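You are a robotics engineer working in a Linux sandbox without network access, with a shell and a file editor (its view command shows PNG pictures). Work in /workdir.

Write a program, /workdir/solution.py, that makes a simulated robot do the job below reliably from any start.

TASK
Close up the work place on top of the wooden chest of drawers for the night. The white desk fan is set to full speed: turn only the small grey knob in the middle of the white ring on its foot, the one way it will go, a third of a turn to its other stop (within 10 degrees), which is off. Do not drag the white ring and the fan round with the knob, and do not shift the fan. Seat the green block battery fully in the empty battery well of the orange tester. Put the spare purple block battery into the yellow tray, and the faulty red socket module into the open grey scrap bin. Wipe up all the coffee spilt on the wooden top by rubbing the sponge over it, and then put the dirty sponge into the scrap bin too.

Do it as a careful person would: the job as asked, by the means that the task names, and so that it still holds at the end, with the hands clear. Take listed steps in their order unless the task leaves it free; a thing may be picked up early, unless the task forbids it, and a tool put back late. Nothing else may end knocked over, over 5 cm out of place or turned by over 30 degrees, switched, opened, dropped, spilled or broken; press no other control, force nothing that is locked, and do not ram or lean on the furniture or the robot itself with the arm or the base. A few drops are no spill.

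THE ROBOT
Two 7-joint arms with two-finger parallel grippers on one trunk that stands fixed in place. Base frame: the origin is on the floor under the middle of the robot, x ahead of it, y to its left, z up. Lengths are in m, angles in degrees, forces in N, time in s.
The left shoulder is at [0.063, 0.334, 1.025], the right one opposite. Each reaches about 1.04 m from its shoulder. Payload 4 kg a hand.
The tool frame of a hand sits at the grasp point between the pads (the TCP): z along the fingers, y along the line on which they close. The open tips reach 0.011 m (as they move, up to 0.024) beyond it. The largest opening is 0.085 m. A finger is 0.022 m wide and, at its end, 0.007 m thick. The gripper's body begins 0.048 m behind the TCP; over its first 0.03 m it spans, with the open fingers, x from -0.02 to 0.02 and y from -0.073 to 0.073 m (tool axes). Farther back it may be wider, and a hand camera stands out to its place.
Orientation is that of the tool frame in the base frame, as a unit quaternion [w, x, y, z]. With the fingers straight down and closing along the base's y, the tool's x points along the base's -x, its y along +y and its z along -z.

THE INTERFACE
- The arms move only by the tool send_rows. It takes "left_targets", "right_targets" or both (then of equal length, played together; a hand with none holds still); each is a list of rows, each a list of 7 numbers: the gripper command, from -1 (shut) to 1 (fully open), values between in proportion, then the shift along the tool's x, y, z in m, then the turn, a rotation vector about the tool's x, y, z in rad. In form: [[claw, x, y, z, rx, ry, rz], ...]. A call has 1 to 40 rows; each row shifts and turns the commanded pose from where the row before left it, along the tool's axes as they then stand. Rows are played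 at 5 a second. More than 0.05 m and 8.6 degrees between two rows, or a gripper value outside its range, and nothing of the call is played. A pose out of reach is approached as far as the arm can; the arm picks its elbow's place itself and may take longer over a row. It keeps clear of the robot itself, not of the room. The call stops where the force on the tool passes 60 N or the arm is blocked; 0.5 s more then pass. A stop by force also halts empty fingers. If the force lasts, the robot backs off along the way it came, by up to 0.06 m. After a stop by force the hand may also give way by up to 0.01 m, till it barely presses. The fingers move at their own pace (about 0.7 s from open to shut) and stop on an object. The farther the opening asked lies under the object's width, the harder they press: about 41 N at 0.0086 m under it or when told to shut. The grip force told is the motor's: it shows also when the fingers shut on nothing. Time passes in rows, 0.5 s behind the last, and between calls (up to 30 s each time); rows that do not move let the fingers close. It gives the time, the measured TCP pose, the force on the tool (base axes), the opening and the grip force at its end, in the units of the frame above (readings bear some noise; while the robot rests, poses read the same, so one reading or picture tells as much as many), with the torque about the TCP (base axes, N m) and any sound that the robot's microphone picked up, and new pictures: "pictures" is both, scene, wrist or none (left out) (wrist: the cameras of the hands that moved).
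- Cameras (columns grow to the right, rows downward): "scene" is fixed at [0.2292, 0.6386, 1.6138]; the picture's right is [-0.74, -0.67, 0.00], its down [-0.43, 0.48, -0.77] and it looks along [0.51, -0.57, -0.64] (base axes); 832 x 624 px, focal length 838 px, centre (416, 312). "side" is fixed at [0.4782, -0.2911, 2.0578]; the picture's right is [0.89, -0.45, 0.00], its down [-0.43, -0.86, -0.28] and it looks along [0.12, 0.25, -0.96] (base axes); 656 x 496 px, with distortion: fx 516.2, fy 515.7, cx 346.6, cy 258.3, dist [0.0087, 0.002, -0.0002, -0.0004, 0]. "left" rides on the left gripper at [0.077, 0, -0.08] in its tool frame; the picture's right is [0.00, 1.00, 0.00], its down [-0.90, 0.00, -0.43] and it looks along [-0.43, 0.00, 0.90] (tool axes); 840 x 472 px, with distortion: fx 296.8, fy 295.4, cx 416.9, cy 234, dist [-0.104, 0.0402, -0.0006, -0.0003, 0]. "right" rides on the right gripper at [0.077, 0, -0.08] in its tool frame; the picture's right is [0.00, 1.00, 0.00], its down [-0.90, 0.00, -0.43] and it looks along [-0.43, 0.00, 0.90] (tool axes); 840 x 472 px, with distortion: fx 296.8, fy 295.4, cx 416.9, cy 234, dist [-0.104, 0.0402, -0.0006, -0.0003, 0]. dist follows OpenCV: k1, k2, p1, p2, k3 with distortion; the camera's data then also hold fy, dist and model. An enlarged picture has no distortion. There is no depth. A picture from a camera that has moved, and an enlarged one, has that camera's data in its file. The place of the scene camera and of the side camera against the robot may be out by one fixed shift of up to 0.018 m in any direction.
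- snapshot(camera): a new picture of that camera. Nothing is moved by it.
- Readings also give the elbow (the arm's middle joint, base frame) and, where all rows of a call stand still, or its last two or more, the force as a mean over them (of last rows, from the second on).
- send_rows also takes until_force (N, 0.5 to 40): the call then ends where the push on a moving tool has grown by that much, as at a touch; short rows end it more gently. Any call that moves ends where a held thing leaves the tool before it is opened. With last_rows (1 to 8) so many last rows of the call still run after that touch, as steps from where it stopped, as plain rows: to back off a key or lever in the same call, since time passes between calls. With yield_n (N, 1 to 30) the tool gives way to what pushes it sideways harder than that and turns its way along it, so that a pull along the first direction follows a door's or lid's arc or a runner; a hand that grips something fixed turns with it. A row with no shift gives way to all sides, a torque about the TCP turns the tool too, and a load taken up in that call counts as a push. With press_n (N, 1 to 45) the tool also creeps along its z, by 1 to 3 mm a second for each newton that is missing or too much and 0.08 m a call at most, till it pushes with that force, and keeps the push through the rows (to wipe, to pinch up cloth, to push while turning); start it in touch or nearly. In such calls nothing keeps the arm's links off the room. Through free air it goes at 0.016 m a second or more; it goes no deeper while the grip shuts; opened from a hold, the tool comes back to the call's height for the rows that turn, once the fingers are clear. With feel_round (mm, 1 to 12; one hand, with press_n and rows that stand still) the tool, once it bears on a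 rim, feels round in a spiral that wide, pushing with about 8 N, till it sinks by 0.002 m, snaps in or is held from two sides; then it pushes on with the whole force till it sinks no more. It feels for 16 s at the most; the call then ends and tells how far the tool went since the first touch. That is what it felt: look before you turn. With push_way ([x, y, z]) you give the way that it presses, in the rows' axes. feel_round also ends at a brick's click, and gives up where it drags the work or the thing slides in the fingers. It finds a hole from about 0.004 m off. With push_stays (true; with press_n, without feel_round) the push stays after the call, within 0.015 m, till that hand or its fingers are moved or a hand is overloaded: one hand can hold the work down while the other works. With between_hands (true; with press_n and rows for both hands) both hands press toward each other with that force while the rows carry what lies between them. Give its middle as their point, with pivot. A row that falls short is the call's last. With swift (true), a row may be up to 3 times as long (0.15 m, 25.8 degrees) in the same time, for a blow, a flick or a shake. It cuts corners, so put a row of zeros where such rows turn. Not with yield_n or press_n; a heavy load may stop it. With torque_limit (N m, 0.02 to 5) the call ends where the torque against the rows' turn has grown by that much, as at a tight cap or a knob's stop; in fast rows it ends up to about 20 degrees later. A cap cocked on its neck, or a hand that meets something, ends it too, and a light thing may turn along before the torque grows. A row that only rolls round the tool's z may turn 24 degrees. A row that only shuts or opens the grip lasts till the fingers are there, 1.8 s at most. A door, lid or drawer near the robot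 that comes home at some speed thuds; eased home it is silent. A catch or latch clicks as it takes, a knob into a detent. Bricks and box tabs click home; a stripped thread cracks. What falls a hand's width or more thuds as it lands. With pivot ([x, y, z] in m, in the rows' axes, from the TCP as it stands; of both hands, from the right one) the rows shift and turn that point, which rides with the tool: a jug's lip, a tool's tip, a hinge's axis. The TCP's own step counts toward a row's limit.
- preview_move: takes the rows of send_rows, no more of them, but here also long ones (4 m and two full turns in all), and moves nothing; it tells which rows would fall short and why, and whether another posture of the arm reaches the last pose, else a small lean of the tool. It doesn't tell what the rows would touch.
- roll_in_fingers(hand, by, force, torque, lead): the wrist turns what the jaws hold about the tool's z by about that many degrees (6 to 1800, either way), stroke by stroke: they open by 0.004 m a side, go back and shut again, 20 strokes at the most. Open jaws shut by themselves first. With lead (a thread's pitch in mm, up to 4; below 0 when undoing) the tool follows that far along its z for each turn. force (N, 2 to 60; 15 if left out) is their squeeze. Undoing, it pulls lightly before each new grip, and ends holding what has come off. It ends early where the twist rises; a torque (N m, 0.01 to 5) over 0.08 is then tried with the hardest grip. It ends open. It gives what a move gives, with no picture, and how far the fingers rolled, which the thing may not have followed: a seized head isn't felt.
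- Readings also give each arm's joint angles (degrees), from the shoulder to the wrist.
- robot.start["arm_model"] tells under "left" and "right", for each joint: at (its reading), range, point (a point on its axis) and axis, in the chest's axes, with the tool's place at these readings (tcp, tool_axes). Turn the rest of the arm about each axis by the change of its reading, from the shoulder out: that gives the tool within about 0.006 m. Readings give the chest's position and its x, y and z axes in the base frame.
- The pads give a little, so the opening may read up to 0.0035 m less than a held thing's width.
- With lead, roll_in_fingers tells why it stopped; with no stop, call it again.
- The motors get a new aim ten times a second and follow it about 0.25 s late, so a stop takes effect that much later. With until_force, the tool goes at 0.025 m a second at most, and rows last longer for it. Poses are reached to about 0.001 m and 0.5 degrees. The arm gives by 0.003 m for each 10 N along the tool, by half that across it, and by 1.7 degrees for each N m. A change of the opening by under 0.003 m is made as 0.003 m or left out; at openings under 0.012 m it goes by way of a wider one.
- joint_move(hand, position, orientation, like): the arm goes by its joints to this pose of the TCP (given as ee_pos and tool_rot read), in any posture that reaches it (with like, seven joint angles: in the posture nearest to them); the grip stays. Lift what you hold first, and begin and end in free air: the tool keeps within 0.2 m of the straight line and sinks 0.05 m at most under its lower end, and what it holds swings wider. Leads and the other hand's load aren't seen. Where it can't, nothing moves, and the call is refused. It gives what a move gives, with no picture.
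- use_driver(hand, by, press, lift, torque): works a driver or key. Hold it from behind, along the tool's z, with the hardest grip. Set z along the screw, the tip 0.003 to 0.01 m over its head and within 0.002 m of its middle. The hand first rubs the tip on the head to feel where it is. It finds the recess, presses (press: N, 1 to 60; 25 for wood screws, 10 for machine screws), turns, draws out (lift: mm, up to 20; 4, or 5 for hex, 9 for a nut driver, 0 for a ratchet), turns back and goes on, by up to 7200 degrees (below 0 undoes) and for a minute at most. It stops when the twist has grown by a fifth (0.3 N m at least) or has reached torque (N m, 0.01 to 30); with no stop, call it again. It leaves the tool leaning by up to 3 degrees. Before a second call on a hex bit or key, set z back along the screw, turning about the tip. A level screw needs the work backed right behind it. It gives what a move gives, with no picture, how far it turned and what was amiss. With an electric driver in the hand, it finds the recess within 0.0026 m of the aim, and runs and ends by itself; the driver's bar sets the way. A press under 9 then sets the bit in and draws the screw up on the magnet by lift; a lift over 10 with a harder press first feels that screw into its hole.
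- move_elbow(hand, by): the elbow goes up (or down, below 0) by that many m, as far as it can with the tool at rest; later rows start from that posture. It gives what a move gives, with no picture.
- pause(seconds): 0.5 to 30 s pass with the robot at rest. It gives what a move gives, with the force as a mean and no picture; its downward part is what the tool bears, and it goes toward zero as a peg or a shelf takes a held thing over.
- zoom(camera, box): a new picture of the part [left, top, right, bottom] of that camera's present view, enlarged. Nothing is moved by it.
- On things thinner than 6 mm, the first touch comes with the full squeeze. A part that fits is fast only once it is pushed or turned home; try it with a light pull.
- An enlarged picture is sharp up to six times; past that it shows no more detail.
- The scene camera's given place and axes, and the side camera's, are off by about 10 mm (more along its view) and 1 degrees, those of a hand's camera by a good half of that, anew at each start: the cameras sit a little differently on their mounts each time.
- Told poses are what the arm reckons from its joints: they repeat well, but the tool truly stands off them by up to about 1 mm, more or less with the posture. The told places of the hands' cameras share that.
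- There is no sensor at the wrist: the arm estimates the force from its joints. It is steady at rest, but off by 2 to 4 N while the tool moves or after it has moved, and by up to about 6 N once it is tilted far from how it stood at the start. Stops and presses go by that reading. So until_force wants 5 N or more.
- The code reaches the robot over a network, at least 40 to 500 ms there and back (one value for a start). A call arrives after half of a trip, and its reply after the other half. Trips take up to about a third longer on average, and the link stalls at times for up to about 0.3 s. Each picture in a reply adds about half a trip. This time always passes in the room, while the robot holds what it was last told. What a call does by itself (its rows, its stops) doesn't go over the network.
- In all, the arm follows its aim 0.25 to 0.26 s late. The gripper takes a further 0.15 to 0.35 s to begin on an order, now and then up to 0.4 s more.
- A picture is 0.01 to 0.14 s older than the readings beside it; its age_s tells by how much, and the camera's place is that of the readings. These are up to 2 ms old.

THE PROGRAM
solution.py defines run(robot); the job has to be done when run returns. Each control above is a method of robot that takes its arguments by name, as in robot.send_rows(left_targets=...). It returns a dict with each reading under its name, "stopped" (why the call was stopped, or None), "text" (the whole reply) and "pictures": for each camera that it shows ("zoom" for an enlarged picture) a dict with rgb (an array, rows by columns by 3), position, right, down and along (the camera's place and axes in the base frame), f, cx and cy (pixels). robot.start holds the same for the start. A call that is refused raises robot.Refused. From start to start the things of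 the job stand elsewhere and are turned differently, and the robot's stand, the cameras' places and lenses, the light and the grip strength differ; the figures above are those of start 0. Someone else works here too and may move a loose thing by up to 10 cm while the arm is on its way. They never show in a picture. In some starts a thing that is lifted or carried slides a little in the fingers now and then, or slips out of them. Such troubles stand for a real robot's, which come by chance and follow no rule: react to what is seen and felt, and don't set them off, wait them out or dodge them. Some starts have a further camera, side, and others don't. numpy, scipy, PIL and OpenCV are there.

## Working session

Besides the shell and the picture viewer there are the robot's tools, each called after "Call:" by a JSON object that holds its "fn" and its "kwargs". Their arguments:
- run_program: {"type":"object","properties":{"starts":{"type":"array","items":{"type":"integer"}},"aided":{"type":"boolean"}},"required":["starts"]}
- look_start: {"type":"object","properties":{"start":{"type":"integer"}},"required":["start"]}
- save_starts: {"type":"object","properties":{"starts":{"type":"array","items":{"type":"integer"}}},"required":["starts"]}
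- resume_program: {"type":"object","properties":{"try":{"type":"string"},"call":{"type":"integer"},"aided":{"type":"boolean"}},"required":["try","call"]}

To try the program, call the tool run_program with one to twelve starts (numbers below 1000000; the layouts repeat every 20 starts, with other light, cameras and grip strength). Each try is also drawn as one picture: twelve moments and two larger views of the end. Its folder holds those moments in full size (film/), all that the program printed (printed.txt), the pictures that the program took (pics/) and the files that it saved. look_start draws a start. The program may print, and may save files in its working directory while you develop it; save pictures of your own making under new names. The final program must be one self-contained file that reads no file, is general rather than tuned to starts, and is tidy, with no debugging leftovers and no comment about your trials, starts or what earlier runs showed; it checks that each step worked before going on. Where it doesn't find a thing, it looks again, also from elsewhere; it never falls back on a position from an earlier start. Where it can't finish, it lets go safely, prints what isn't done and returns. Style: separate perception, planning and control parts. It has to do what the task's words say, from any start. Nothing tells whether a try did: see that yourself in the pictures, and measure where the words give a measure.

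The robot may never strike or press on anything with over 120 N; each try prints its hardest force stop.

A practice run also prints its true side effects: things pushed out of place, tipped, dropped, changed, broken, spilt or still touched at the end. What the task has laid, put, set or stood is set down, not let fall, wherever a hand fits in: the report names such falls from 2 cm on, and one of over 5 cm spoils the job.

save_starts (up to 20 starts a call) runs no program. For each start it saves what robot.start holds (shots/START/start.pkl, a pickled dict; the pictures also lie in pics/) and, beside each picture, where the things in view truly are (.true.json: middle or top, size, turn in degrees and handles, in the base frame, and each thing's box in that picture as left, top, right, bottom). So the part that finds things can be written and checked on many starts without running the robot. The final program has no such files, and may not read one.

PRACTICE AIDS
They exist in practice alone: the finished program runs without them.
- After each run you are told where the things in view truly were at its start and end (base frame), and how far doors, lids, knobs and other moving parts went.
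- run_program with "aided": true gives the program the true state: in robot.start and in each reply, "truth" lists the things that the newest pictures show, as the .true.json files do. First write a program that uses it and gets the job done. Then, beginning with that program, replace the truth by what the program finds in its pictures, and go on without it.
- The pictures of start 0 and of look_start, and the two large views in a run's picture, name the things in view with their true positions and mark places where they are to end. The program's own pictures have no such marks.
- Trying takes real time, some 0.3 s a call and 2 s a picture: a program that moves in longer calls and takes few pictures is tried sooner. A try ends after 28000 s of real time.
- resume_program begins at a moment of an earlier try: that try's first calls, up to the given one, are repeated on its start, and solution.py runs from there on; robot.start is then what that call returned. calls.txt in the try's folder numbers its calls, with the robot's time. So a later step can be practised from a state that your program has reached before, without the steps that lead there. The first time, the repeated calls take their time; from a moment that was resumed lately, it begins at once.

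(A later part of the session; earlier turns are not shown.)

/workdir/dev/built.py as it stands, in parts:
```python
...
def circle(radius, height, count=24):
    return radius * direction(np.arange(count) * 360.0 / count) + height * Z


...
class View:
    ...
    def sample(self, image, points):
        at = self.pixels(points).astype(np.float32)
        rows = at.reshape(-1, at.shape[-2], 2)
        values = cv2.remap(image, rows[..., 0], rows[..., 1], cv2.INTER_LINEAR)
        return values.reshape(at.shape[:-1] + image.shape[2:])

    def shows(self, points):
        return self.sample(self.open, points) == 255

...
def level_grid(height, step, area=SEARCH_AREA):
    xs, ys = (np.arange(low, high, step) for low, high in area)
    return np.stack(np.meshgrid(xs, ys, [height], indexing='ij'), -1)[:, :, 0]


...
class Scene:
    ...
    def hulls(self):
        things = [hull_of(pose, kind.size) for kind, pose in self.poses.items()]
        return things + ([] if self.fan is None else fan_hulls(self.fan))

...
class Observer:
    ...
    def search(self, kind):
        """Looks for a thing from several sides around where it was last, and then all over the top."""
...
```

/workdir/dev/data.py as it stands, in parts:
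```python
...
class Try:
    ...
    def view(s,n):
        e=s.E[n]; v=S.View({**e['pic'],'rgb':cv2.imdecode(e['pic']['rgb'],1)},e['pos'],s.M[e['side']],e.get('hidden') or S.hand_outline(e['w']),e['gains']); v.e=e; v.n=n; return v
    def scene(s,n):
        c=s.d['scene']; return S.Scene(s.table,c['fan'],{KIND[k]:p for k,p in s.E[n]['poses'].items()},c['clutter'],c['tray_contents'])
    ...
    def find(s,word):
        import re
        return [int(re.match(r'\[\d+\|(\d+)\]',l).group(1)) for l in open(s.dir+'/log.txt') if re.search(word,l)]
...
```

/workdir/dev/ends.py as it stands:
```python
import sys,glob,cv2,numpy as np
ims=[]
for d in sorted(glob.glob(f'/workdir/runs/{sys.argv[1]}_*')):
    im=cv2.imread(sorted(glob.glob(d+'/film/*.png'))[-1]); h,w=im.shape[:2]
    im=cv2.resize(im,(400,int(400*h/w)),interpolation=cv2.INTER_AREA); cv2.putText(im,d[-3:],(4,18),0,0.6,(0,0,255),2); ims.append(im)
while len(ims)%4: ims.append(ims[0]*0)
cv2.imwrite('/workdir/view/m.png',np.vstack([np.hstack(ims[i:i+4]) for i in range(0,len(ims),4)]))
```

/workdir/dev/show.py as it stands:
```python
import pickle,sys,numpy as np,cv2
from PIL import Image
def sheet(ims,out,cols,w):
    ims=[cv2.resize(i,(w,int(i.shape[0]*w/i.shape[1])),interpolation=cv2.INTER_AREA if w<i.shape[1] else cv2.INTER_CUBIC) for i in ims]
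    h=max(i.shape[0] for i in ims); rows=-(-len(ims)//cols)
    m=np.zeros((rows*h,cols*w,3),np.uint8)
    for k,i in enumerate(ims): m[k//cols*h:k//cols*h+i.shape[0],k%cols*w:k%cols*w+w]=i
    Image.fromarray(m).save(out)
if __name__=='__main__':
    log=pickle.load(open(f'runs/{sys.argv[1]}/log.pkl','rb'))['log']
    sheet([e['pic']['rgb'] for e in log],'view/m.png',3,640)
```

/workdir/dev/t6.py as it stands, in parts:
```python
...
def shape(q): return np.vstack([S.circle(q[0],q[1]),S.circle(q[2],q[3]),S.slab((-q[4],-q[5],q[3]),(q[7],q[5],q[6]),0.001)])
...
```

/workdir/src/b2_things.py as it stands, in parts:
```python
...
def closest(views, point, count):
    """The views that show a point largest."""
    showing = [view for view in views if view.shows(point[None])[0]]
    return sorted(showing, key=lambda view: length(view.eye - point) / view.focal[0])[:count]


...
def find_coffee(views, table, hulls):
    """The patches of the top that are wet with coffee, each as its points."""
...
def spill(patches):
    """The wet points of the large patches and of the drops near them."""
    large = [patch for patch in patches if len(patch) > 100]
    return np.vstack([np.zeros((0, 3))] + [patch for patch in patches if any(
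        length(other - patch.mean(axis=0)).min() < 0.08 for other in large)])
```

Call:
{"fn": "run_program", "kwargs": {"starts": [270,271,272,273,274,275,276,277,278,279]}}

```text
start 270: the program ran to its end; ended at 365 s after 262 calls; force stops 0; side effects: none; picture: runs/041_start270/film.png
truly, at the start (base frame, m): desk fan speed dial middle [0.747, -0.413, 0.887], turned to 120.0 degrees (shut 0.0, open 120.0); block battery middle [0.633, 0.011, 0.848], turned 98.0 degrees; battery well top [0.731, -0.115, 0.86], turned 180.0 degrees; block battery middle [0.616, -0.376, 0.848], turned -53.0 degrees; parts tray middle [0.89, -0.07, 0.848], turned -90.0 degrees; socket module middle [0.812, 0.146, 0.849], turned -151.0 degrees; scrap bin middle [0.93, 0.21, 0.902], turned 180.0 degrees; sponge middle [0.643, 0.263, 0.856]
truly, at the end (base frame, m): desk fan speed dial middle [0.747, -0.413, 0.887], turned to 0.0 degrees (shut 0.0, open 120.0); block battery middle [0.727, -0.115, 0.868], turned 180.0 degrees; battery well top [0.727, -0.116, 0.86], turned 179.0 degrees; block battery middle [0.879, -0.101, 0.85], turned -22.0 degrees; parts tray middle [0.89, -0.07, 0.848], turned -90.0 degrees; socket module middle [0.975, 0.187, 0.853], turned 10.0 degrees; scrap bin middle [0.93, 0.21, 0.902], turned 180.0 degrees; sponge middle [0.942, 0.23, 0.869]; desk fan vanes middle [0.774, -0.421, 1.105], turned to 447997.5 degrees (shut 0.0, open 180.0); kitchen scale tare button middle [0.634, 0.415, 0.859], slid to -0.0 (shut 0.0, open 0.002); kitchen scale middle [0.72, 0.47, 0.849], turned -90.0 degrees; desk fan middle [0.815, -0.432, 1.039], turned -105.0 degrees; tester switch middle [0.671, -0.074, 0.881], slid to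 0.0 (shut 0.0, open 0.016); continuity tester middle [0.697, -0.091, 0.861], turned 179.0 degrees
truly, parts that move: desk fan speed dial turns from 0 (shut) to 120 (open) degrees: 120 at the start, -0 to 120 on the way, 0 at the end; desk fan vanes turns from 0 (shut) to 180 (open) degrees: 108819 at the start, 108819 to 447998 on the way, 447998 at the end; tester switch slides from 0 (shut) to 16 (open) mm: 0 at the start, 0 to 0 on the way, 0 at the end; kitchen scale tare button slides from 0 (shut) to 2 (open) mm: -0 at the start, -0 to -0 on the way, -0 at the end; top left drawer unit drawer slides from 0 (shut) to 353 (open) mm: 0 at the start, 0 to 0 on the way, 0 at the end; top right drawer unit drawer slides from 0 (shut) to 353 (open) mm: 0 at the start, 0 to 0 on the way, 0 at the end; brass terminal screw turns from 0 (shut) to 720 (open) degrees: 0 at the start, 0 to 0 on the way, 0 at the end; silver terminal screw turns from 0 (shut) to 720 (open) degrees: 0 at the start, 0 to 0 on the way, 0 at the end

start 271: the program ran to its end; ended at 348 s after 239 calls; force stops 0; side effects: none; picture: runs/041_start271/film.png
truly, at the start (base frame, m): desk fan speed dial middle [0.697, -0.413, 0.887], turned to 120.0 degrees (shut 0.0, open 120.0); block battery middle [0.634, 0.004, 0.848], turned 103.0 degrees; battery well top [0.681, -0.115, 0.86], turned 180.0 degrees; block battery middle [0.594, -0.37, 0.848], turned 77.0 degrees; parts tray middle [0.84, -0.07, 0.848], turned -90.0 degrees; socket module middle [0.58, -0.002, 0.849], turned -125.0 degrees; scrap bin middle [0.88, 0.132, 0.902], turned 174.0 degrees; sponge middle [0.652, 0.239, 0.856]; tester switch middle [0.624, -0.074, 0.881], slid to 0.0 (shut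 0.0, open 0.016)
truly, at the end (base frame, m): desk fan speed dial middle [0.697, -0.413, 0.887], turned to 0.0 degrees (shut 0.0, open 120.0); block battery middle [0.677, -0.116, 0.868], turned 180.0 degrees; battery well top [0.677, -0.116, 0.86], turned 179.0 degrees; block battery middle [0.853, -0.093, 0.85], turned -134.0 degrees; parts tray middle [0.84, -0.07, 0.848], turned -90.0 degrees; socket module middle [0.893, 0.099, 0.853], turned -159.0 degrees; scrap bin middle [0.88, 0.132, 0.902], turned 174.0 degrees; sponge middle [0.892, 0.14, 0.87]; desk fan vanes middle [0.724, -0.421, 1.105], turned to 444381.7 degrees (shut 0.0, open 180.0); kitchen scale tare button middle [0.584, 0.415, 0.859], slid to -0.0 (shut 0.0, open 0.002); desk fan middle [0.765, -0.432, 1.039], turned -105.0 degrees; kitchen scale middle [0.67, 0.47, 0.849], turned -90.0 degrees; tester switch middle [0.621, -0.074, 0.881], slid to 0.0 (shut 0.0, open 0.016); continuity tester middle [0.647, -0.091, 0.861], turned 179.0 degrees
truly, parts that move: desk fan speed dial turns from 0 (shut) to 120 (open) degrees: 120 at the start, -0 to 120 on the way, 0 at the end; tester switch slides from 0 (shut) to 16 (open) mm: 0 at the start, 0 to 0 on the way, 0 at the end; desk fan vanes turns from 0 (shut) to 180 (open) degrees: 107766 at the start, 107766 to 444382 on the way, 444382 at the end; kitchen scale tare button slides from 0 (shut) to 2 (open) mm: -0 at the start, -0 to -0 on the way, -0 at the end; top left drawer unit drawer slides from 0 (shut) to 353 (open) mm: 0 at the start, 0 to 0 on the way, 0 at the end; silver terminal screw turns from 0 (shut) to 720 (open) degrees: 0 at the start, 0 to 0 on the way, 0 at the end; brass terminal screw turns from 0 (shut) to 720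 (open) degrees: 0 at the start, 0 to 0 on the way, 0 at the end; top right drawer unit drawer slides from 0 (shut) to 353 (open) mm: 0 at the start, 0 to 0 on the way, 0 at the end

start 272: the program ran to its end; ended at 449 s after 320 calls; force stops 0; side effects: none; picture: runs/041_start272/film.png
truly, at the start (base frame, m): desk fan speed dial middle [0.697, -0.463, 0.887], turned to 120.0 degrees (shut 0.0, open 120.0); block battery middle [0.562, -0.367, 0.848], turned -15.0 degrees; battery well top [0.681, -0.165, 0.86], turned 180.0 degrees; block battery middle [0.676, -0.258, 0.848], turned 154.0 degrees; parts tray middle [0.84, -0.12, 0.848], turned -90.0 degrees; socket module middle [0.76, -0.059, 0.849], turned 53.0 degrees; scrap bin middle [0.92, 0.144, 0.902], turned 0.0 degrees; sponge middle [0.669, 0.204, 0.856]; tester switch middle [0.624, -0.124, 0.881], slid to 0.0 (shut 0.0, open 0.016); desk fan vanes middle [0.724, -0.471, 1.105], turned to 47301.1 degrees (shut 0.0, open 180.0); continuity tester middle [0.65, -0.14, 0.861], turned 180.0 degrees
truly, at the end (base frame, m): desk fan speed dial middle [0.697, -0.463, 0.887], turned to 0.2 degrees (shut 0.0, open 120.0); block battery middle [0.677, -0.165, 0.868], turned -179.0 degrees; battery well top [0.677, -0.166, 0.86], turned 179.0 degrees; block battery middle [0.854, -0.145, 0.85], turned -131.0 degrees; parts tray middle [0.84, -0.12, 0.848], turned -90.0 degrees; socket module middle [0.966, 0.129, 0.853], turned 175.0 degrees; scrap bin middle [0.92, 0.144, 0.902], turned 0.0 degrees; sponge middle [0.896, 0.125, 0.885]; desk fan vanes middle [0.724, -0.471, 1.105], turned to 403844.2 degrees (shut 0.0, open 180.0); kitchen scale tare button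 middle [0.584, 0.365, 0.859], slid to -0.0 (shut 0.0, open 0.002); kitchen scale middle [0.67, 0.42, 0.849], turned -90.0 degrees; desk fan middle [0.764, -0.482, 1.039], turned -105.0 degrees; tester switch middle [0.621, -0.124, 0.881], slid to 0.0 (shut 0.0, open 0.016); continuity tester middle [0.647, -0.141, 0.861], turned 179.0 degrees
truly, parts that move: desk fan speed dial turns from 0 (shut) to 120 (open) degrees: 120 at the start, 0.2 to 120 on the way, 0.2 at the end; tester switch slides from 0 (shut) to 16 (open) mm: 0 at the start, 0 to 0 on the way, 0 at the end; desk fan vanes turns from 0 (shut) to 180 (open) degrees: 47301.1 at the start, 47301.1 to 403844 on the way, 403844 at the end; kitchen scale tare button slides from 0 (shut) to 2 (open) mm: -0 at the start, -0 to -0 on the way, -0 at the end; top left drawer unit drawer slides from 0 (shut) to 353 (open) mm: 0 at the start, 0 to 0 on the way, 0 at the end; brass terminal screw turns from 0 (shut) to 720 (open) degrees: 0 at the start, 0 to 0 on the way, 0 at the end; silver terminal screw turns from 0 (shut) to 720 (open) degrees: 0 at the start, 0 to 0 on the way, 0 at the end; top right drawer unit drawer slides from 0 (shut) to 353 (open) mm: 0 at the start, 0 to 0 on the way, 0 at the end

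start 273: the program ran to its end; ended at 343 s after 248 calls; force stops 0; side effects: none; picture: runs/041_start273/film.png
truly, at the start (base frame, m): desk fan speed dial middle [0.697, -0.363, 0.887], turned to 120.0 degrees (shut 0.0, open 120.0); block battery middle [0.668, -0.175, 0.848], turned -19.0 degrees; battery well top [0.681, -0.065, 0.86], turned 180.0 degrees; block battery middle [0.742, -0.187, 0.848], turned -18.0 degrees; parts tray middle [0.84, -0.02, 0.848], turned -90.0 degrees; socket module middle [0.655, 0.079, 0.849], turned 106.0 degrees; scrap bin middle [0.868, 0.231, 0.902], turned -6.0 degrees; sponge middle [0.687, 0.357, 0.856]
truly, at the end (base frame, m): desk fan speed dial middle [0.697, -0.363, 0.887], turned to 0.0 degrees (shut 0.0, open 120.0); block battery middle [0.677, -0.065, 0.868], turned 179.0 degrees; battery well top [0.678, -0.066, 0.86], turned 179.0 degrees; block battery middle [0.854, -0.044, 0.85], turned 13.0 degrees; parts tray middle [0.84, -0.02, 0.848], turned -90.0 degrees; socket module middle [0.903, 0.238, 0.853], turned 127.0 degrees; scrap bin middle [0.868, 0.231, 0.902], turned -6.0 degrees; sponge middle [0.876, 0.226, 0.873]; desk fan vanes middle [0.724, -0.371, 1.105], turned to 456981.0 degrees (shut 0.0, open 180.0); kitchen scale tare button middle [0.584, 0.465, 0.859], slid to -0.0 (shut 0.0, open 0.002); desk fan middle [0.764, -0.382, 1.039], turned -105.0 degrees; kitchen scale middle [0.67, 0.52, 0.849], turned -90.0 degrees
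truly, parts that move: desk fan speed dial turns from 0 (shut) to 120 (open) degrees: 120 at the start, -0 to 120 on the way, 0 at the end; desk fan vanes turns from 0 (shut) to 180 (open) degrees: 109577 at the start, 109577 to 456981 on the way, 456981 at the end; kitchen scale tare button slides from 0 (shut) to 2 (open) mm: -0 at the start, -0 to -0 on the way, -0 at the end; tester switch slides from 0 (shut) to 16 (open) mm: 0 at the start, 0 to 0 on the way, 0 at the end; brass terminal screw turns from 0 (shut) to 720 (open) degrees: 0 at the start, 0 to 0 on the way, 0 at the end; silver terminal screw turns from 0 (shut) to 720 (open) degrees: 0 at the start, 0 to 0 on the way, 0 at the end; top left drawer unit drawer slides from 0 (shut) to 353 (open) mm: 0 at the start, 0 to 0 on the way, 0 at the end; top right drawer unit drawer slides from 0 (shut) to 353 (open) mm: 0 at the start, 0 to 0 on the way, 0 at the end

start 274: the program ran to its end; ended at 365 s after 256 calls; force stops 0; side effects: none; picture: runs/041_start274/film.png
truly, at the start (base frame, m): desk fan speed dial middle [0.747, -0.413, 0.887], turned to 120.0 degrees (shut 0.0, open 120.0); block battery middle [0.621, -0.286, 0.848], turned -155.0 degrees; battery well top [0.731, -0.115, 0.86], turned 180.0 degrees; block battery middle [0.734, -0.225, 0.848], turned -4.0 degrees; parts tray middle [0.89, -0.07, 0.848], turned -90.0 degrees; socket module middle [0.704, 0.026, 0.849], turned 118.0 degrees; scrap bin middle [0.95, 0.277, 0.902], turned -11.0 degrees; sponge middle [0.665, 0.315, 0.856]
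truly, at the end (base frame, m): desk fan speed dial middle [0.747, -0.413, 0.887], turned to 0.0 degrees (shut 0.0, open 120.0); block battery middle [0.727, -0.116, 0.868], turned 180.0 degrees; battery well top [0.727, -0.116, 0.86], turned 179.0 degrees; block battery middle [0.904, -0.046, 0.85], turned -34.0 degrees; parts tray middle [0.89, -0.07, 0.848], turned -90.0 degrees; socket module middle [0.974, 0.287, 0.866], turned 161.0 degrees; scrap bin middle [0.95, 0.277, 0.902], turned -11.0 degrees; sponge middle [0.961, 0.24, 0.891]; desk fan vanes middle [0.774, -0.421, 1.105], turned to 440436.5 degrees (shut 0.0, open 180.0); kitchen scale tare button middle [0.634, 0.415, 0.859], slid to -0.0 (shut 0.0, open 0.002); kitchen scale middle [0.72, 0.47, 0.849], turned -90.0 degrees; desk fan middle [0.815, -0.432, 1.039], turned -105.0 degrees; tester switch middle [0.671, -0.074, 0.881], slid to 0.0 (shut 0.0, open 0.016)
truly, parts that move: desk fan speed dial turns from 0 (shut) to 120 (open) degrees: 120 at the start, 0 to 120 on the way, 0 at the end; desk fan vanes turns from 0 (shut) to 180 (open) degrees: 108103 at the start, 108103 to 440436 on the way, 440436 at the end; tester switch slides from 0 (shut) to 16 (open) mm: 0 at the start, 0 to 0 on the way, 0 at the end; kitchen scale tare button slides from 0 (shut) to 2 (open) mm: -0 at the start, -0 to -0 on the way, -0 at the end; top left drawer unit drawer slides from 0 (shut) to 353 (open) mm: 0 at the start, 0 to 0 on the way, 0 at the end; brass terminal screw turns from 0 (shut) to 720 (open) degrees: 0 at the start, 0 to 0 on the way, 0 at the end; silver terminal screw turns from 0 (shut) to 720 (open) degrees: 0 at the start, 0 to 0 on the way, 0 at the end; top right drawer unit drawer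 slides from 0 (shut) to 353 (open) mm: 0 at the start, 0 to 0 on the way, 0 at the end

start 275: the program ran to its end; ended at 375 s after 246 calls; force stops 0; side effects: none; picture: runs/041_start275/film.png
truly, at the start (base frame, m): desk fan speed dial middle [0.697, -0.413, 0.887], turned to 120.0 degrees (shut 0.0, open 120.0); block battery middle [0.562, -0.379, 0.848], turned -86.0 degrees; battery well top [0.681, -0.115, 0.86], turned 180.0 degrees; block battery middle [0.737, -0.223, 0.848], turned 168.0 degrees; parts tray middle [0.84, -0.07, 0.848], turned -90.0 degrees; socket module middle [0.597, 0.179, 0.849], turned 106.0 degrees; scrap bin middle [0.849, 0.175, 0.902], turned -12.0 degrees; sponge middle [0.685, 0.294, 0.856]; tester switch middle [0.624, -0.074, 0.881], slid to 0.0 (shut 0.0, open 0.016)
truly, at the end (base frame, m): desk fan speed dial middle [0.697, -0.413, 0.887], turned to 0.5 degrees (shut 0.0, open 120.0); block battery middle [0.678, -0.115, 0.868], turned 180.0 degrees; battery well top [0.679, -0.116, 0.86], turned 179.0 degrees; block battery middle [0.855, -0.095, 0.85], turned -132.0 degrees; parts tray middle [0.84, -0.07, 0.848], turned -90.0 degrees; socket module middle [0.883, 0.165, 0.853], turned 122.0 degrees; scrap bin middle [0.849, 0.175, 0.902], turned -12.0 degrees; sponge middle [0.853, 0.179, 0.874]; desk fan vanes middle [0.725, -0.42, 1.105], turned to 465725.4 degrees (shut 0.0, open 180.0); kitchen scale tare button middle [0.584, 0.415, 0.859], slid to -0.0 (shut 0.0, open 0.002); desk fan middle [0.765, -0.431, 1.039], turned -105.0 degrees; kitchen scale middle [0.67, 0.47, 0.849], turned -90.0 degrees; tester switch middle [0.622, -0.074, 0.881], slid to 0.0 (shut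 0.0, open 0.016); continuity tester middle [0.648, -0.09, 0.861], turned 179.0 degrees
truly, parts that move: desk fan speed dial turns from 0 (shut) to 120 (open) degrees: 120 at the start, 0.5 to 120 on the way, 0.5 at the end; tester switch slides from 0 (shut) to 16 (open) mm: 0 at the start, 0 to 0 on the way, 0 at the end; desk fan vanes turns from 0 (shut) to 180 (open) degrees: 107556 at the start, 107556 to 465725 on the way, 465725 at the end; kitchen scale tare button slides from 0 (shut) to 2 (open) mm: -0 at the start, -0 to -0 on the way, -0 at the end; top left drawer unit drawer slides from 0 (shut) to 353 (open) mm: 0 at the start, 0 to 0 on the way, 0 at the end; silver terminal screw turns from 0 (shut) to 720 (open) degrees: 0 at the start, 0 to 0 on the way, 0 at the end; brass terminal screw turns from 0 (shut) to 720 (open) degrees: 0 at the start, 0 to 0 on the way, 0 at the end; top right drawer unit drawer slides from 0 (shut) to 353 (open) mm: 0 at the start, 0 to 0 on the way, 0 at the end

start 276: the program ran to its end; ended at 296 s after 230 calls; force stops 0; side effects: sponge was let fall 2 cm into its place; picture: runs/041_start276/film.png
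truly, at the start (base frame, m): desk fan speed dial middle [0.697, -0.413, 0.887], turned to 120.0 degrees (shut 0.0, open 120.0); block battery middle [0.579, -0.288, 0.848], turned -99.0 degrees; battery well top [0.681, -0.115, 0.86], turned 180.0 degrees; block battery middle [0.703, -0.209, 0.848], turned 9.0 degrees; parts tray middle [0.84, -0.07, 0.848], turned -90.0 degrees; socket module middle [0.839, 0.035, 0.849], turned 44.0 degrees; scrap bin middle [0.892, 0.216, 0.902], turned 3.0 degrees; sponge middle [0.668, 0.289, 0.856]; tester switch middle [0.624, -0.074, 0.881], slid to 0.0 (shut 0.0, open 0.016)
truly, at the end (base frame, m): desk fan speed dial middle [0.697, -0.413, 0.887], turned to 0.3 degrees (shut 0.0, open 120.0); block battery middle [0.677, -0.115, 0.868], turned -180.0 degrees; battery well top [0.677, -0.116, 0.86], turned 179.0 degrees; block battery middle [0.827, -0.1, 0.85], turned -21.0 degrees; parts tray middle [0.84, -0.07, 0.848], turned -90.0 degrees; socket module middle [0.932, 0.241, 0.853], turned 61.0 degrees; scrap bin middle [0.892, 0.216, 0.902], turned 3.0 degrees; sponge middle [0.894, 0.189, 0.869]; desk fan vanes middle [0.725, -0.42, 1.105], turned to 426258.3 degrees (shut 0.0, open 180.0); kitchen scale tare button middle [0.584, 0.415, 0.859], slid to -0.0 (shut 0.0, open 0.002); desk fan middle [0.765, -0.431, 1.039], turned -105.0 degrees; kitchen scale middle [0.67, 0.47, 0.849], turned -90.0 degrees; tester switch middle [0.621, -0.074, 0.881], slid to 0.0 (shut 0.0, open 0.016); continuity tester middle [0.647, -0.09, 0.861], turned 179.0 degrees
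truly, parts that move: desk fan speed dial turns from 0 (shut) to 120 (open) degrees: 120 at the start, 0.3 to 120 on the way, 0.3 at the end; tester switch slides from 0 (shut) to 16 (open) mm: 0 at the start, 0 to 0 on the way, 0 at the end; desk fan vanes turns from 0 (shut) to 180 (open) degrees: 109072 at the start, 109072 to 426258 on the way, 426258 at the end; kitchen scale tare button slides from 0 (shut) to 2 (open) mm: -0 at the start, -0 to -0 on the way, -0 at the end; top left drawer unit drawer slides from 0 (shut) to 353 (open) mm: 0 at the start, 0 to 0 on the way, 0 at the end; silver terminal screw turns from 0 (shut) to 720 (open) degrees: 0 at the start, 0 to 0 on the way, -0 at the end; brass terminal screw turns from 0 (shut) to 720 (open) degrees: 0 at the start, 0 to 0 on the way, 0 at the end; top right drawer unit drawer slides from 0 (shut) to 353 (open) mm: 0 at the start, 0 to 0 on the way, 0 at the end

start 277: the program ran to its end; ended at 376 s after 255 calls; force stops 0; side effects: none; picture: runs/041_start277/film.png
truly, at the start (base frame, m): desk fan speed dial middle [0.697, -0.413, 0.887], turned to 120.0 degrees (shut 0.0, open 120.0); block battery middle [0.561, -0.359, 0.848], turned 66.0 degrees; battery well top [0.681, -0.115, 0.86], turned 180.0 degrees; block battery middle [0.59, -0.29, 0.848], turned -103.0 degrees; parts tray middle [0.84, -0.07, 0.848], turned -90.0 degrees; socket module middle [0.566, 0.066, 0.849], turned -32.0 degrees; scrap bin middle [0.884, 0.142, 0.902], turned -173.0 degrees; sponge middle [0.621, 0.285, 0.856]; tester switch middle [0.624, -0.074, 0.881], slid to 0.0 (shut 0.0, open 0.016)
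truly, at the end (base frame, m): desk fan speed dial middle [0.697, -0.413, 0.887], turned to 0.1 degrees (shut 0.0, open 120.0); block battery middle [0.677, -0.115, 0.868], turned 180.0 degrees; battery well top [0.678, -0.116, 0.86], turned 179.0 degrees; block battery middle [0.828, -0.099, 0.85], turned -17.0 degrees; parts tray middle [0.84, -0.07, 0.848], turned -90.0 degrees; socket module middle [0.914, 0.153, 0.853], turned -41.0 degrees; scrap bin middle [0.884, 0.142, 0.902], turned -173.0 degrees; sponge middle [0.899, 0.141, 0.876]; desk fan vanes middle [0.724, -0.421, 1.105], turned to 466474.2 degrees (shut 0.0, open 180.0); kitchen scale tare button middle [0.584, 0.415, 0.859], slid to -0.0 (shut 0.0, open 0.002); desk fan middle [0.764, -0.432, 1.039], turned -105.0 degrees; kitchen scale middle [0.67, 0.47, 0.849], turned -90.0 degrees; tester switch middle [0.621, -0.074, 0.881], slid to 0.0 (shut 0.0, open 0.016); continuity tester middle [0.647, -0.091, 0.861], turned 179.0 degrees
truly, parts that move: desk fan speed dial turns from 0 (shut) to 120 (open) degrees: 120 at the start, 0.1 to 120 on the way, 0.1 at the end; tester switch slides from 0 (shut) to 16 (open) mm: 0 at the start, 0 to 0 on the way, 0 at the end; desk fan vanes turns from 0 (shut) to 180 (open) degrees: 108019 at the start, 108019 to 466474 on the way, 466474 at the end; kitchen scale tare button slides from 0 (shut) to 2 (open) mm: -0 at the start, -0 to -0 on the way, -0 at the end; top left drawer unit drawer slides from 0 (shut) to 353 (open) mm: 0 at the start, 0 to 0 on the way, 0 at the end; brass terminal screw turns from 0 (shut) to 720 (open) degrees: 0 at the start, 0 to 0 on the way, 0 at the end; silver terminal screw turns from 0 (shut) to 720 (open) degrees: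 0 at the start, 0 to 0 on the way, 0 at the end; top right drawer unit drawer slides from 0 (shut) to 353 (open) mm: 0 at the start, 0 to 0 on the way, 0 at the end

start 278: the program ran to its end; ended at 340 s after 236 calls; force stops 0; side effects: none; picture: runs/041_start278/film.png
truly, at the start (base frame, m): desk fan speed dial middle [0.697, -0.463, 0.887], turned to 120.0 degrees (shut 0.0, open 120.0); block battery middle [0.599, -0.277, 0.848], turned -121.0 degrees; battery well top [0.681, -0.165, 0.86], turned 180.0 degrees; block battery middle [0.681, -0.264, 0.848], turned 49.0 degrees; parts tray middle [0.84, -0.12, 0.848], turned -90.0 degrees; socket module middle [0.754, -0.139, 0.849], turned 89.0 degrees; scrap bin middle [0.815, 0.131, 0.902], turned 1.0 degrees; sponge middle [0.624, 0.26, 0.856]
truly, at the end (base frame, m): desk fan speed dial middle [0.697, -0.463, 0.887], turned to 0.0 degrees (shut 0.0, open 120.0); block battery middle [0.679, -0.166, 0.868], turned 179.0 degrees; battery well top [0.679, -0.166, 0.86], turned 179.0 degrees; block battery middle [0.853, -0.144, 0.85], turned 50.0 degrees; parts tray middle [0.84, -0.12, 0.848], turned -90.0 degrees; socket module middle [0.834, 0.149, 0.853], turned 41.0 degrees; scrap bin middle [0.815, 0.131, 0.902], turned 1.0 degrees; sponge middle [0.824, 0.106, 0.871]; desk fan vanes middle [0.724, -0.471, 1.105], turned to 462589.9 degrees (shut 0.0, open 180.0); kitchen scale tare button middle [0.584, 0.365, 0.859], slid to -0.0 (shut 0.0, open 0.002); kitchen scale middle [0.67, 0.42, 0.849], turned -90.0 degrees; desk fan middle [0.765, -0.481, 1.039], turned -105.0 degrees; tester switch middle [0.622, -0.124, 0.881], slid to 0.0 (shut 0.0, open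 0.016); continuity tester middle [0.648, -0.14, 0.861], turned 179.0 degrees
truly, parts that move: desk fan speed dial turns from 0 (shut) to 120 (open) degrees: 120 at the start, 0 to 120 on the way, 0 at the end; desk fan vanes turns from 0 (shut) to 180 (open) degrees: 107134 at the start, 107134 to 462590 on the way, 462590 at the end; tester switch slides from 0 (shut) to 16 (open) mm: 0 at the start, 0 to 0 on the way, 0 at the end; kitchen scale tare button slides from 0 (shut) to 2 (open) mm: -0 at the start, -0 to -0 on the way, -0 at the end; top left drawer unit drawer slides from 0 (shut) to 353 (open) mm: 0 at the start, 0 to 0 on the way, 0 at the end; brass terminal screw turns from 0 (shut) to 720 (open) degrees: 0 at the start, 0 to 0 on the way, 0 at the end; silver terminal screw turns from 0 (shut) to 720 (open) degrees: 0 at the start, 0 to 0 on the way, 0 at the end; top right drawer unit drawer slides from 0 (shut) to 353 (open) mm: 0 at the start, 0 to 0 on the way, 0 at the end

start 279: the program ran to its end; ended at 419 s after 249 calls; force stops 0; side effects: socket module was let fall 3 cm into its place; picture: runs/041_start279/film.png
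truly, at the start (base frame, m): desk fan speed dial middle [0.697, -0.463, 0.887], turned to 120.0 degrees (shut 0.0, open 120.0); block battery middle [0.571, -0.319, 0.848], turned -153.0 degrees; battery well top [0.681, -0.165, 0.86], turned 180.0 degrees; block battery middle [0.633, -0.25, 0.848], turned 88.0 degrees; parts tray middle [0.84, -0.12, 0.848], turned -90.0 degrees; socket module middle [0.946, -0.032, 0.849], turned 142.0 degrees; scrap bin middle [0.908, 0.217, 0.902], turned -5.0 degrees; sponge middle [0.634, 0.243, 0.856]
truly, at the end (base frame, m): desk fan speed dial middle [0.697, -0.463, 0.887], turned to 0.3 degrees (shut 0.0, open 120.0); block battery middle [0.677, -0.165, 0.868], turned 180.0 degrees; battery well top [0.677, -0.166, 0.86], turned 179.0 degrees; block battery middle [0.853, -0.144, 0.85], turned -137.0 degrees; parts tray middle [0.84, -0.12, 0.848], turned -90.0 degrees; socket module middle [0.907, 0.218, 0.853], turned 156.0 degrees; scrap bin middle [0.908, 0.217, 0.902], turned -5.0 degrees; sponge middle [0.927, 0.245, 0.871]; desk fan vanes middle [0.724, -0.471, 1.105], turned to 496034.1 degrees (shut 0.0, open 180.0); kitchen scale tare button middle [0.584, 0.365, 0.859], slid to -0.0 (shut 0.0, open 0.002); kitchen scale middle [0.67, 0.42, 0.849], turned -90.0 degrees; desk fan middle [0.764, -0.482, 1.039], turned -105.0 degrees; tester switch middle [0.621, -0.124, 0.881], slid to 0.0 (shut 0.0, open 0.016); continuity tester middle [0.647, -0.14, 0.861], turned 179.0 degrees; parts bin middle [0.7, 0.78, 1.16], turned -90.0 degrees
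truly, parts that move: desk fan speed dial turns from 0 (shut) to 120 (open) degrees: 120 at the start, 0.3 to 120 on the way, 0.3 at the end; desk fan vanes turns from 0 (shut) to 180 (open) degrees: 107513 at the start, 107513 to 496034 on the way, 496034 at the end; tester switch slides from 0 (shut) to 16 (open) mm: 0 at the start, 0 to 0 on the way, 0 at the end; kitchen scale tare button slides from 0 (shut) to 2 (open) mm: -0 at the start, -0 to -0 on the way, -0 at the end; top left drawer unit drawer slides from 0 (shut) to 353 (open) mm: 0 at the start, 0 to 0 on the way, 0 at the end; brass terminal screw turns from 0 (shut) to 720 (open) degrees: 0 at the start, 0 to 0 on the way, 0 at the end; silver terminal screw turns from 0 (shut) to 720 (open) degrees: 0 at the start, 0 to 0 on the way, 0 at the end; top right drawer unit drawer slides from 0 (shut) to 353 (open) mm: 0 at the start, 0 to 0 on the way, 0 at the end
```

```bash
cd /workdir; cat runs/041_*/printed.txt; grep "TROUBLE\|SLIP\|NOTICED\|CLINGS\|TANGLED\|Traceback\|coffee left \[(" runs/041_*/log.txt | cut -c6-110; grep -c MISSED runs/041_*/log.txt | tr '\n' ' ' | sed 's/runs.041_start//g;s/.log.txt//g'; echo; grep -h "\] well" runs/041_*/log.txt | awk '{print $3}' | tr '\n' ' '; echo; grep -h "in bin" runs/041_*/log.txt | awk '{print $NF}' | tr '\n' ' '; echo; grep -h "rides" runs/041_*/log.txt | awk '{print $NF}' | tr '\n' ' '; grep -h "real " runs/041_*/log.txt | awk '{print $3,$5}' | tr '\n' ','; python3 dev/ends.py 041
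```

```text
041_start277/log.txt:[129|81] SLIP green battery 
270:1 271:0 272:1 273:1 274:1 275:1 276:0 277:1 278:0 279:2 
0.0 0.0 0.0 0.0 0.0 0.0 0.0 0.0 0.0 0.0 
1.79 3.91 0.96 4.11 1.49 0.5 1.88 4.06 2.12 2.53 1.91 3.63 2.09 3.61 0.89 3.15 1.12 3.55 1.48 3.91 
1.06 1.06 1.25 1.35 1.01 1.01 0.93 1.02 1.0 1.01 0.0 0.0 1.06 1.05 1.02 1.33 1.04 1.04 0.01 0.0 1.02 1.02 1.23 1.15 1.17 1.15 0.0 0.76 0.23 0.9 1.0 1.0 1.19 1.25 914 20,838 21,1062 23,832 17,936 19,957 19,705 16,911 18,821 14,979 22,
```

View /workdir/view/m.png

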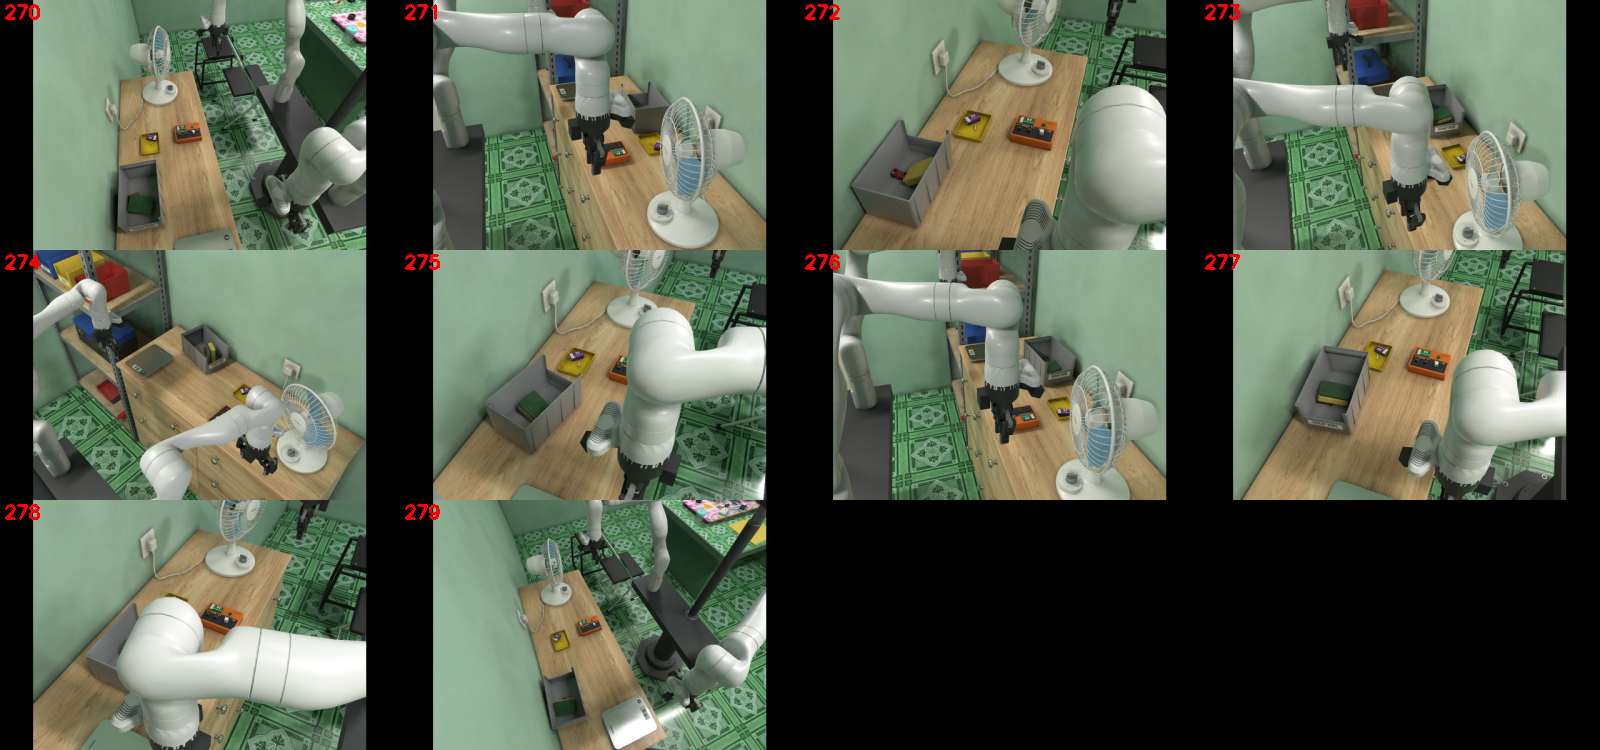

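```bash
cd /workdir/dev; cat > t40.py <<'E'
from data import *
ims=[]
def ortho(views,c):
    g=c+S.level_grid(0.0,0.00125,((-0.1,0.1),(-0.1,0.1)))[::-1,::-1]
    out=np.zeros(g.shape,np.float32); done=np.zeros(g.shape[:2],bool)
    for v in views:
        m=v.shows(g)&~done; out[m]=v.sample(v.rgb.astype(np.float32),g)[m]; done|=m
    return out.astype(np.uint8)
for d in sum((sorted(glob.glob(f'/workdir/runs/{a}_*')) for a in sys.argv[1:]),[]):
    T=Try(d.split('/')[-1]); ns=sorted(T.E); first=[n for n in ns if T.E[n]['poses']][0]; sc=T.scene(first)
    V=[T.view(n) for n in ns if n<first][:8]; cof=S.spill(S.find_coffee(V,T.table,sc.hulls())); c=cof.mean(axis=0)
    a=ortho(S.closest(V,c,3),c); last=T.find('coffee left')[-1]; ex=[n for n in T.find('explore') if n<=last][-3:]
    b=ortho([T.view(n) for n in ex if n in T.E],c)
    im=np.ascontiguousarray(np.hstack([a,b])); cv2.putText(im,d[-3:],(4,16),0,0.55,(255,0,0),2); ims.append(im)
while len(ims)%5: ims.append(ims[0]*0)
cv2.imwrite('/workdir/view/m.png',np.vstack([np.hstack(ims[i:i+5]) for i in range(0,len(ims),5)])[...,::-1])
E
python3 t40.py 040 041
```

```text
(no output)
```

View /workdir/view/m.png

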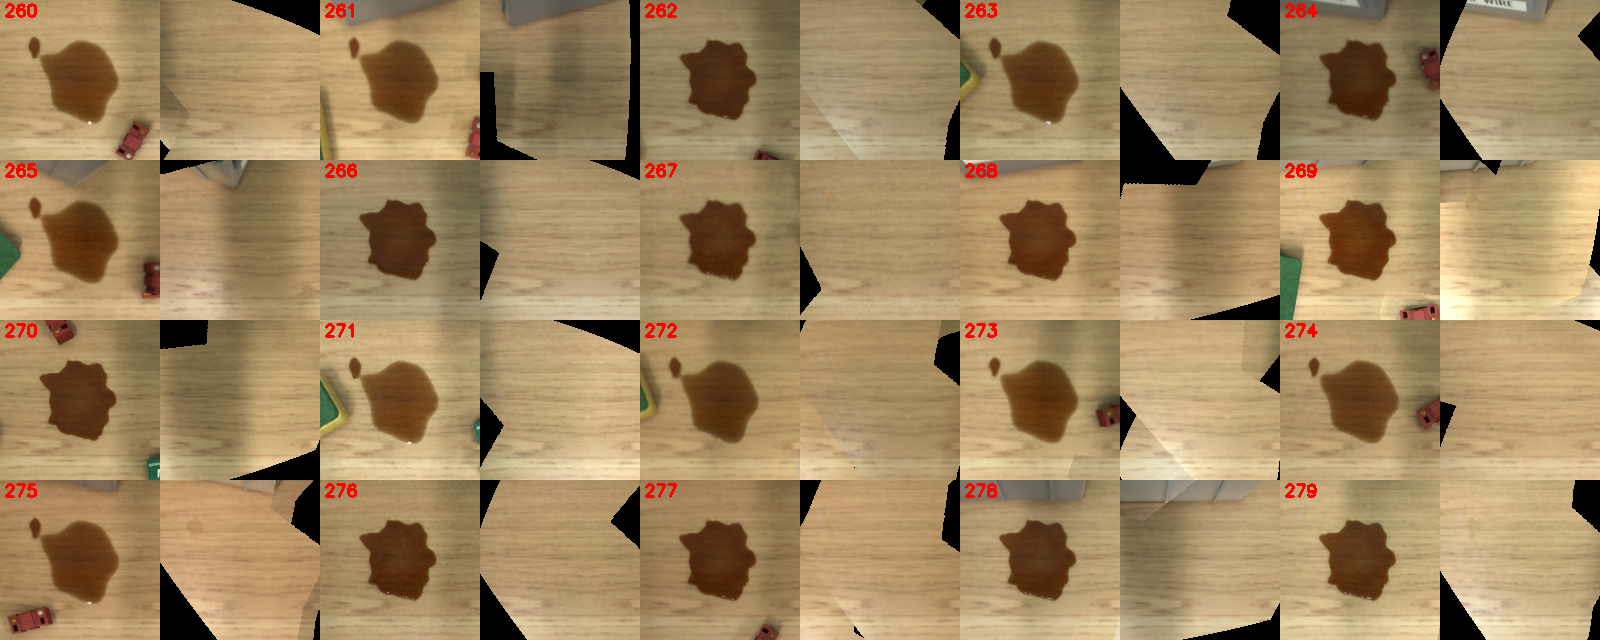

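```bash
cd /workdir/dev; cat > t41.py <<'E'
from data import *
import re
from scipy.ndimage import gaussian_filter
ims=[]
for tag in sys.argv[1:]:
    T=Try(tag); ns=sorted(T.E); first=[n for n in ns if T.E[n]['poses']][0]; sc=T.scene(first)
    V=[T.view(n) for n in ns if n<first][:8]; cof=S.spill(S.find_coffee(V,T.table,sc.hulls())); c=cof.mean(axis=0)
    g=c+S.level_grid(0.0,0.0007,((-0.11,0.11),(-0.11,0.11)))[::-1,::-1]
    last=T.find('coffee left')[-1]; v=T.view([n for n in T.find('explore') if n<=last][-3:][0])
    col=v.sample(v.colour,g); r=np.log((col[...,0]+5)/(col[...,2]+5)); r=gaussian_filter(r,2); m=v.shows(g); r=r-np.median(r[m])
    im=np.clip(128+r*700,0,255).astype(np.uint8)*m; im=np.ascontiguousarray(np.dstack([im]*3))
    px=lambda p:(int((c[1]+0.11-p[1])/0.0007),int((c[0]+0.11-p[0])/0.0007))
    L=open(T.dir+'/log.txt').read().split('\n')
    for i,l in enumerate(L):
        if '] press' in l:
            a,b=[np.array(re.search(r'send \w \d+ \[([^\]]*)\]',L[k])[1].split(),float) for k in (i-1,i+1)]
            cv2.arrowedLine(im,px(a),px(b),(255,0,0),1,tipLength=0.08); print(tag,l[-45:],a,b)
    cv2.putText(im,tag[-3:],(4,16),0,0.55,(255,0,0),2); ims.append(im)
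cv2.imwrite('/workdir/view/m.png',np.hstack(ims)[...,::-1])
E
python3 t41.py 041_start275 041_start279 041_start272 040_start261 040_start265 | head -12; sed -n '/^def find_coffee/,$p' ../src/b2_things.py
```

```text
041_start275 [259|166] press -0.9 [-0.2, 1.4, 6.8] [0.6049 0.085  0.8693] [0.6935 0.1352 0.868 ]
041_start275 [268|172] press -1.0 [-1.2, 0.8, 4.1] [0.6366 0.0868 0.8692] [0.6887 0.117  0.8686]
041_start275 [277|178] press -1.1 [-0.6, 1.9, 7.1] [0.618  0.1328 0.8691] [0.7009 0.1804 0.8686]
041_start279 [311|181] press -0.4 [-0.8, -0.9, 6.8] [0.5976 0.071  0.8685] [0.7147 0.0704 0.8681]
041_start279 [324|187] press 0.0 [-0.9, -0.6, 4.9] [0.6448 0.0054 0.8689] [0.7178 0.1301 0.8681]
041_start272 [329|239] press -0.6 [-0.5, -1.9, 5.1] [0.6083 0.0292 0.8698] [0.7269 0.0978 0.8695]
041_start272 [339|245] press -0.2 [-0.8, -0.1, 6.4] [0.6303 0.1307 0.8702] [0.6935 0.0239 0.8697]
041_start272 [351|253] press -0.5 [-1.2, 0.7, 4.9] [0.7091 0.1629 0.8699] [0.7097 0.0534 0.8694]
041_start272 [360|259] press -0.6 [-0.7, -2.9, 3.5] [0.6669 0.1488 0.8698] [0.6678 0.0673 0.8693]
040_start261 [340|201] press -0.3 [-1.4, 0.9, 6.6] [0.6907 0.0465 0.8734] [0.6148 0.0907 0.8726]
040_start261 [351|208] press -1.0 [-2.4, -1.0, 7.3] [0.6324 0.0013 0.8727] [0.681  0.0852 0.8721]
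040_start261 [360|214] press -1.1 [-2.5, 0.7, 5.5] [0.6198 0.0082 0.8726] [0.6763 0.1034 0.8722]
def find_coffee(views, table, hulls):
    """The patches of the top that are wet with coffee, each as its points."""
    grid = table.grid(0.0, 0.002)
    wet, seen = 0, 0
    for view in views:
        weight = view.without(hulls).shows(grid) / length(grid - view.eye) ** 4
        wet, seen = wet + weight * view.sample(is_coffee(view).astype(np.float32), grid), seen + weight
    return blobs((wet > 0.5 * seen) & table.holds(grid, 0.004), grid, 1.5e-5)


def spill(patches):
    """The wet points of the large patches and of the drops near them."""
    large = [patch for patch in patches if len(patch) > 100]
    return np.vstack([np.zeros((0, 3))] + [patch for patch in patches if any(
        length(other - patch.mean(axis=0)).min() < 0.08 for other in large)])
```

View /workdir/view/m.png

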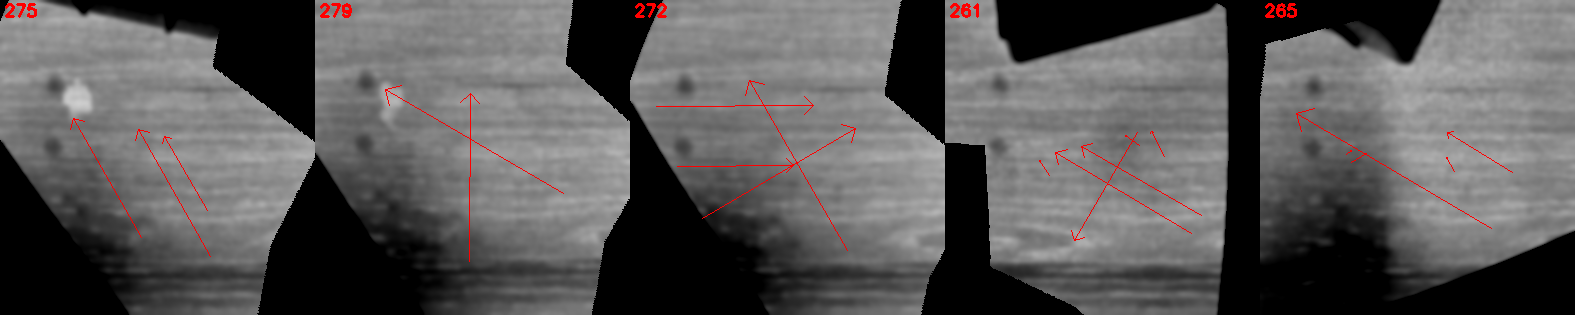

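```bash
cd /workdir/dev; python3 - <<'E'
s=open('t41.py').read()
s=s.replace("    L=open(T.dir","    mk=np.zeros(im.shape[:2],np.uint8); [cv2.circle(mk,px(p),2,1,-1) for p in cof]; cv2.drawContours(im,cv2.findContours(mk,0,1)[0],-1,(0,255,0),1)\n    L=open(T.dir").replace("; print(tag,l[-45:],a,b)","")
open('t41.py','w').write(s)
E
python3 t41.py 041_start275 041_start279 040_start269 041_start276 040_start260
```

```text
(no output)
```

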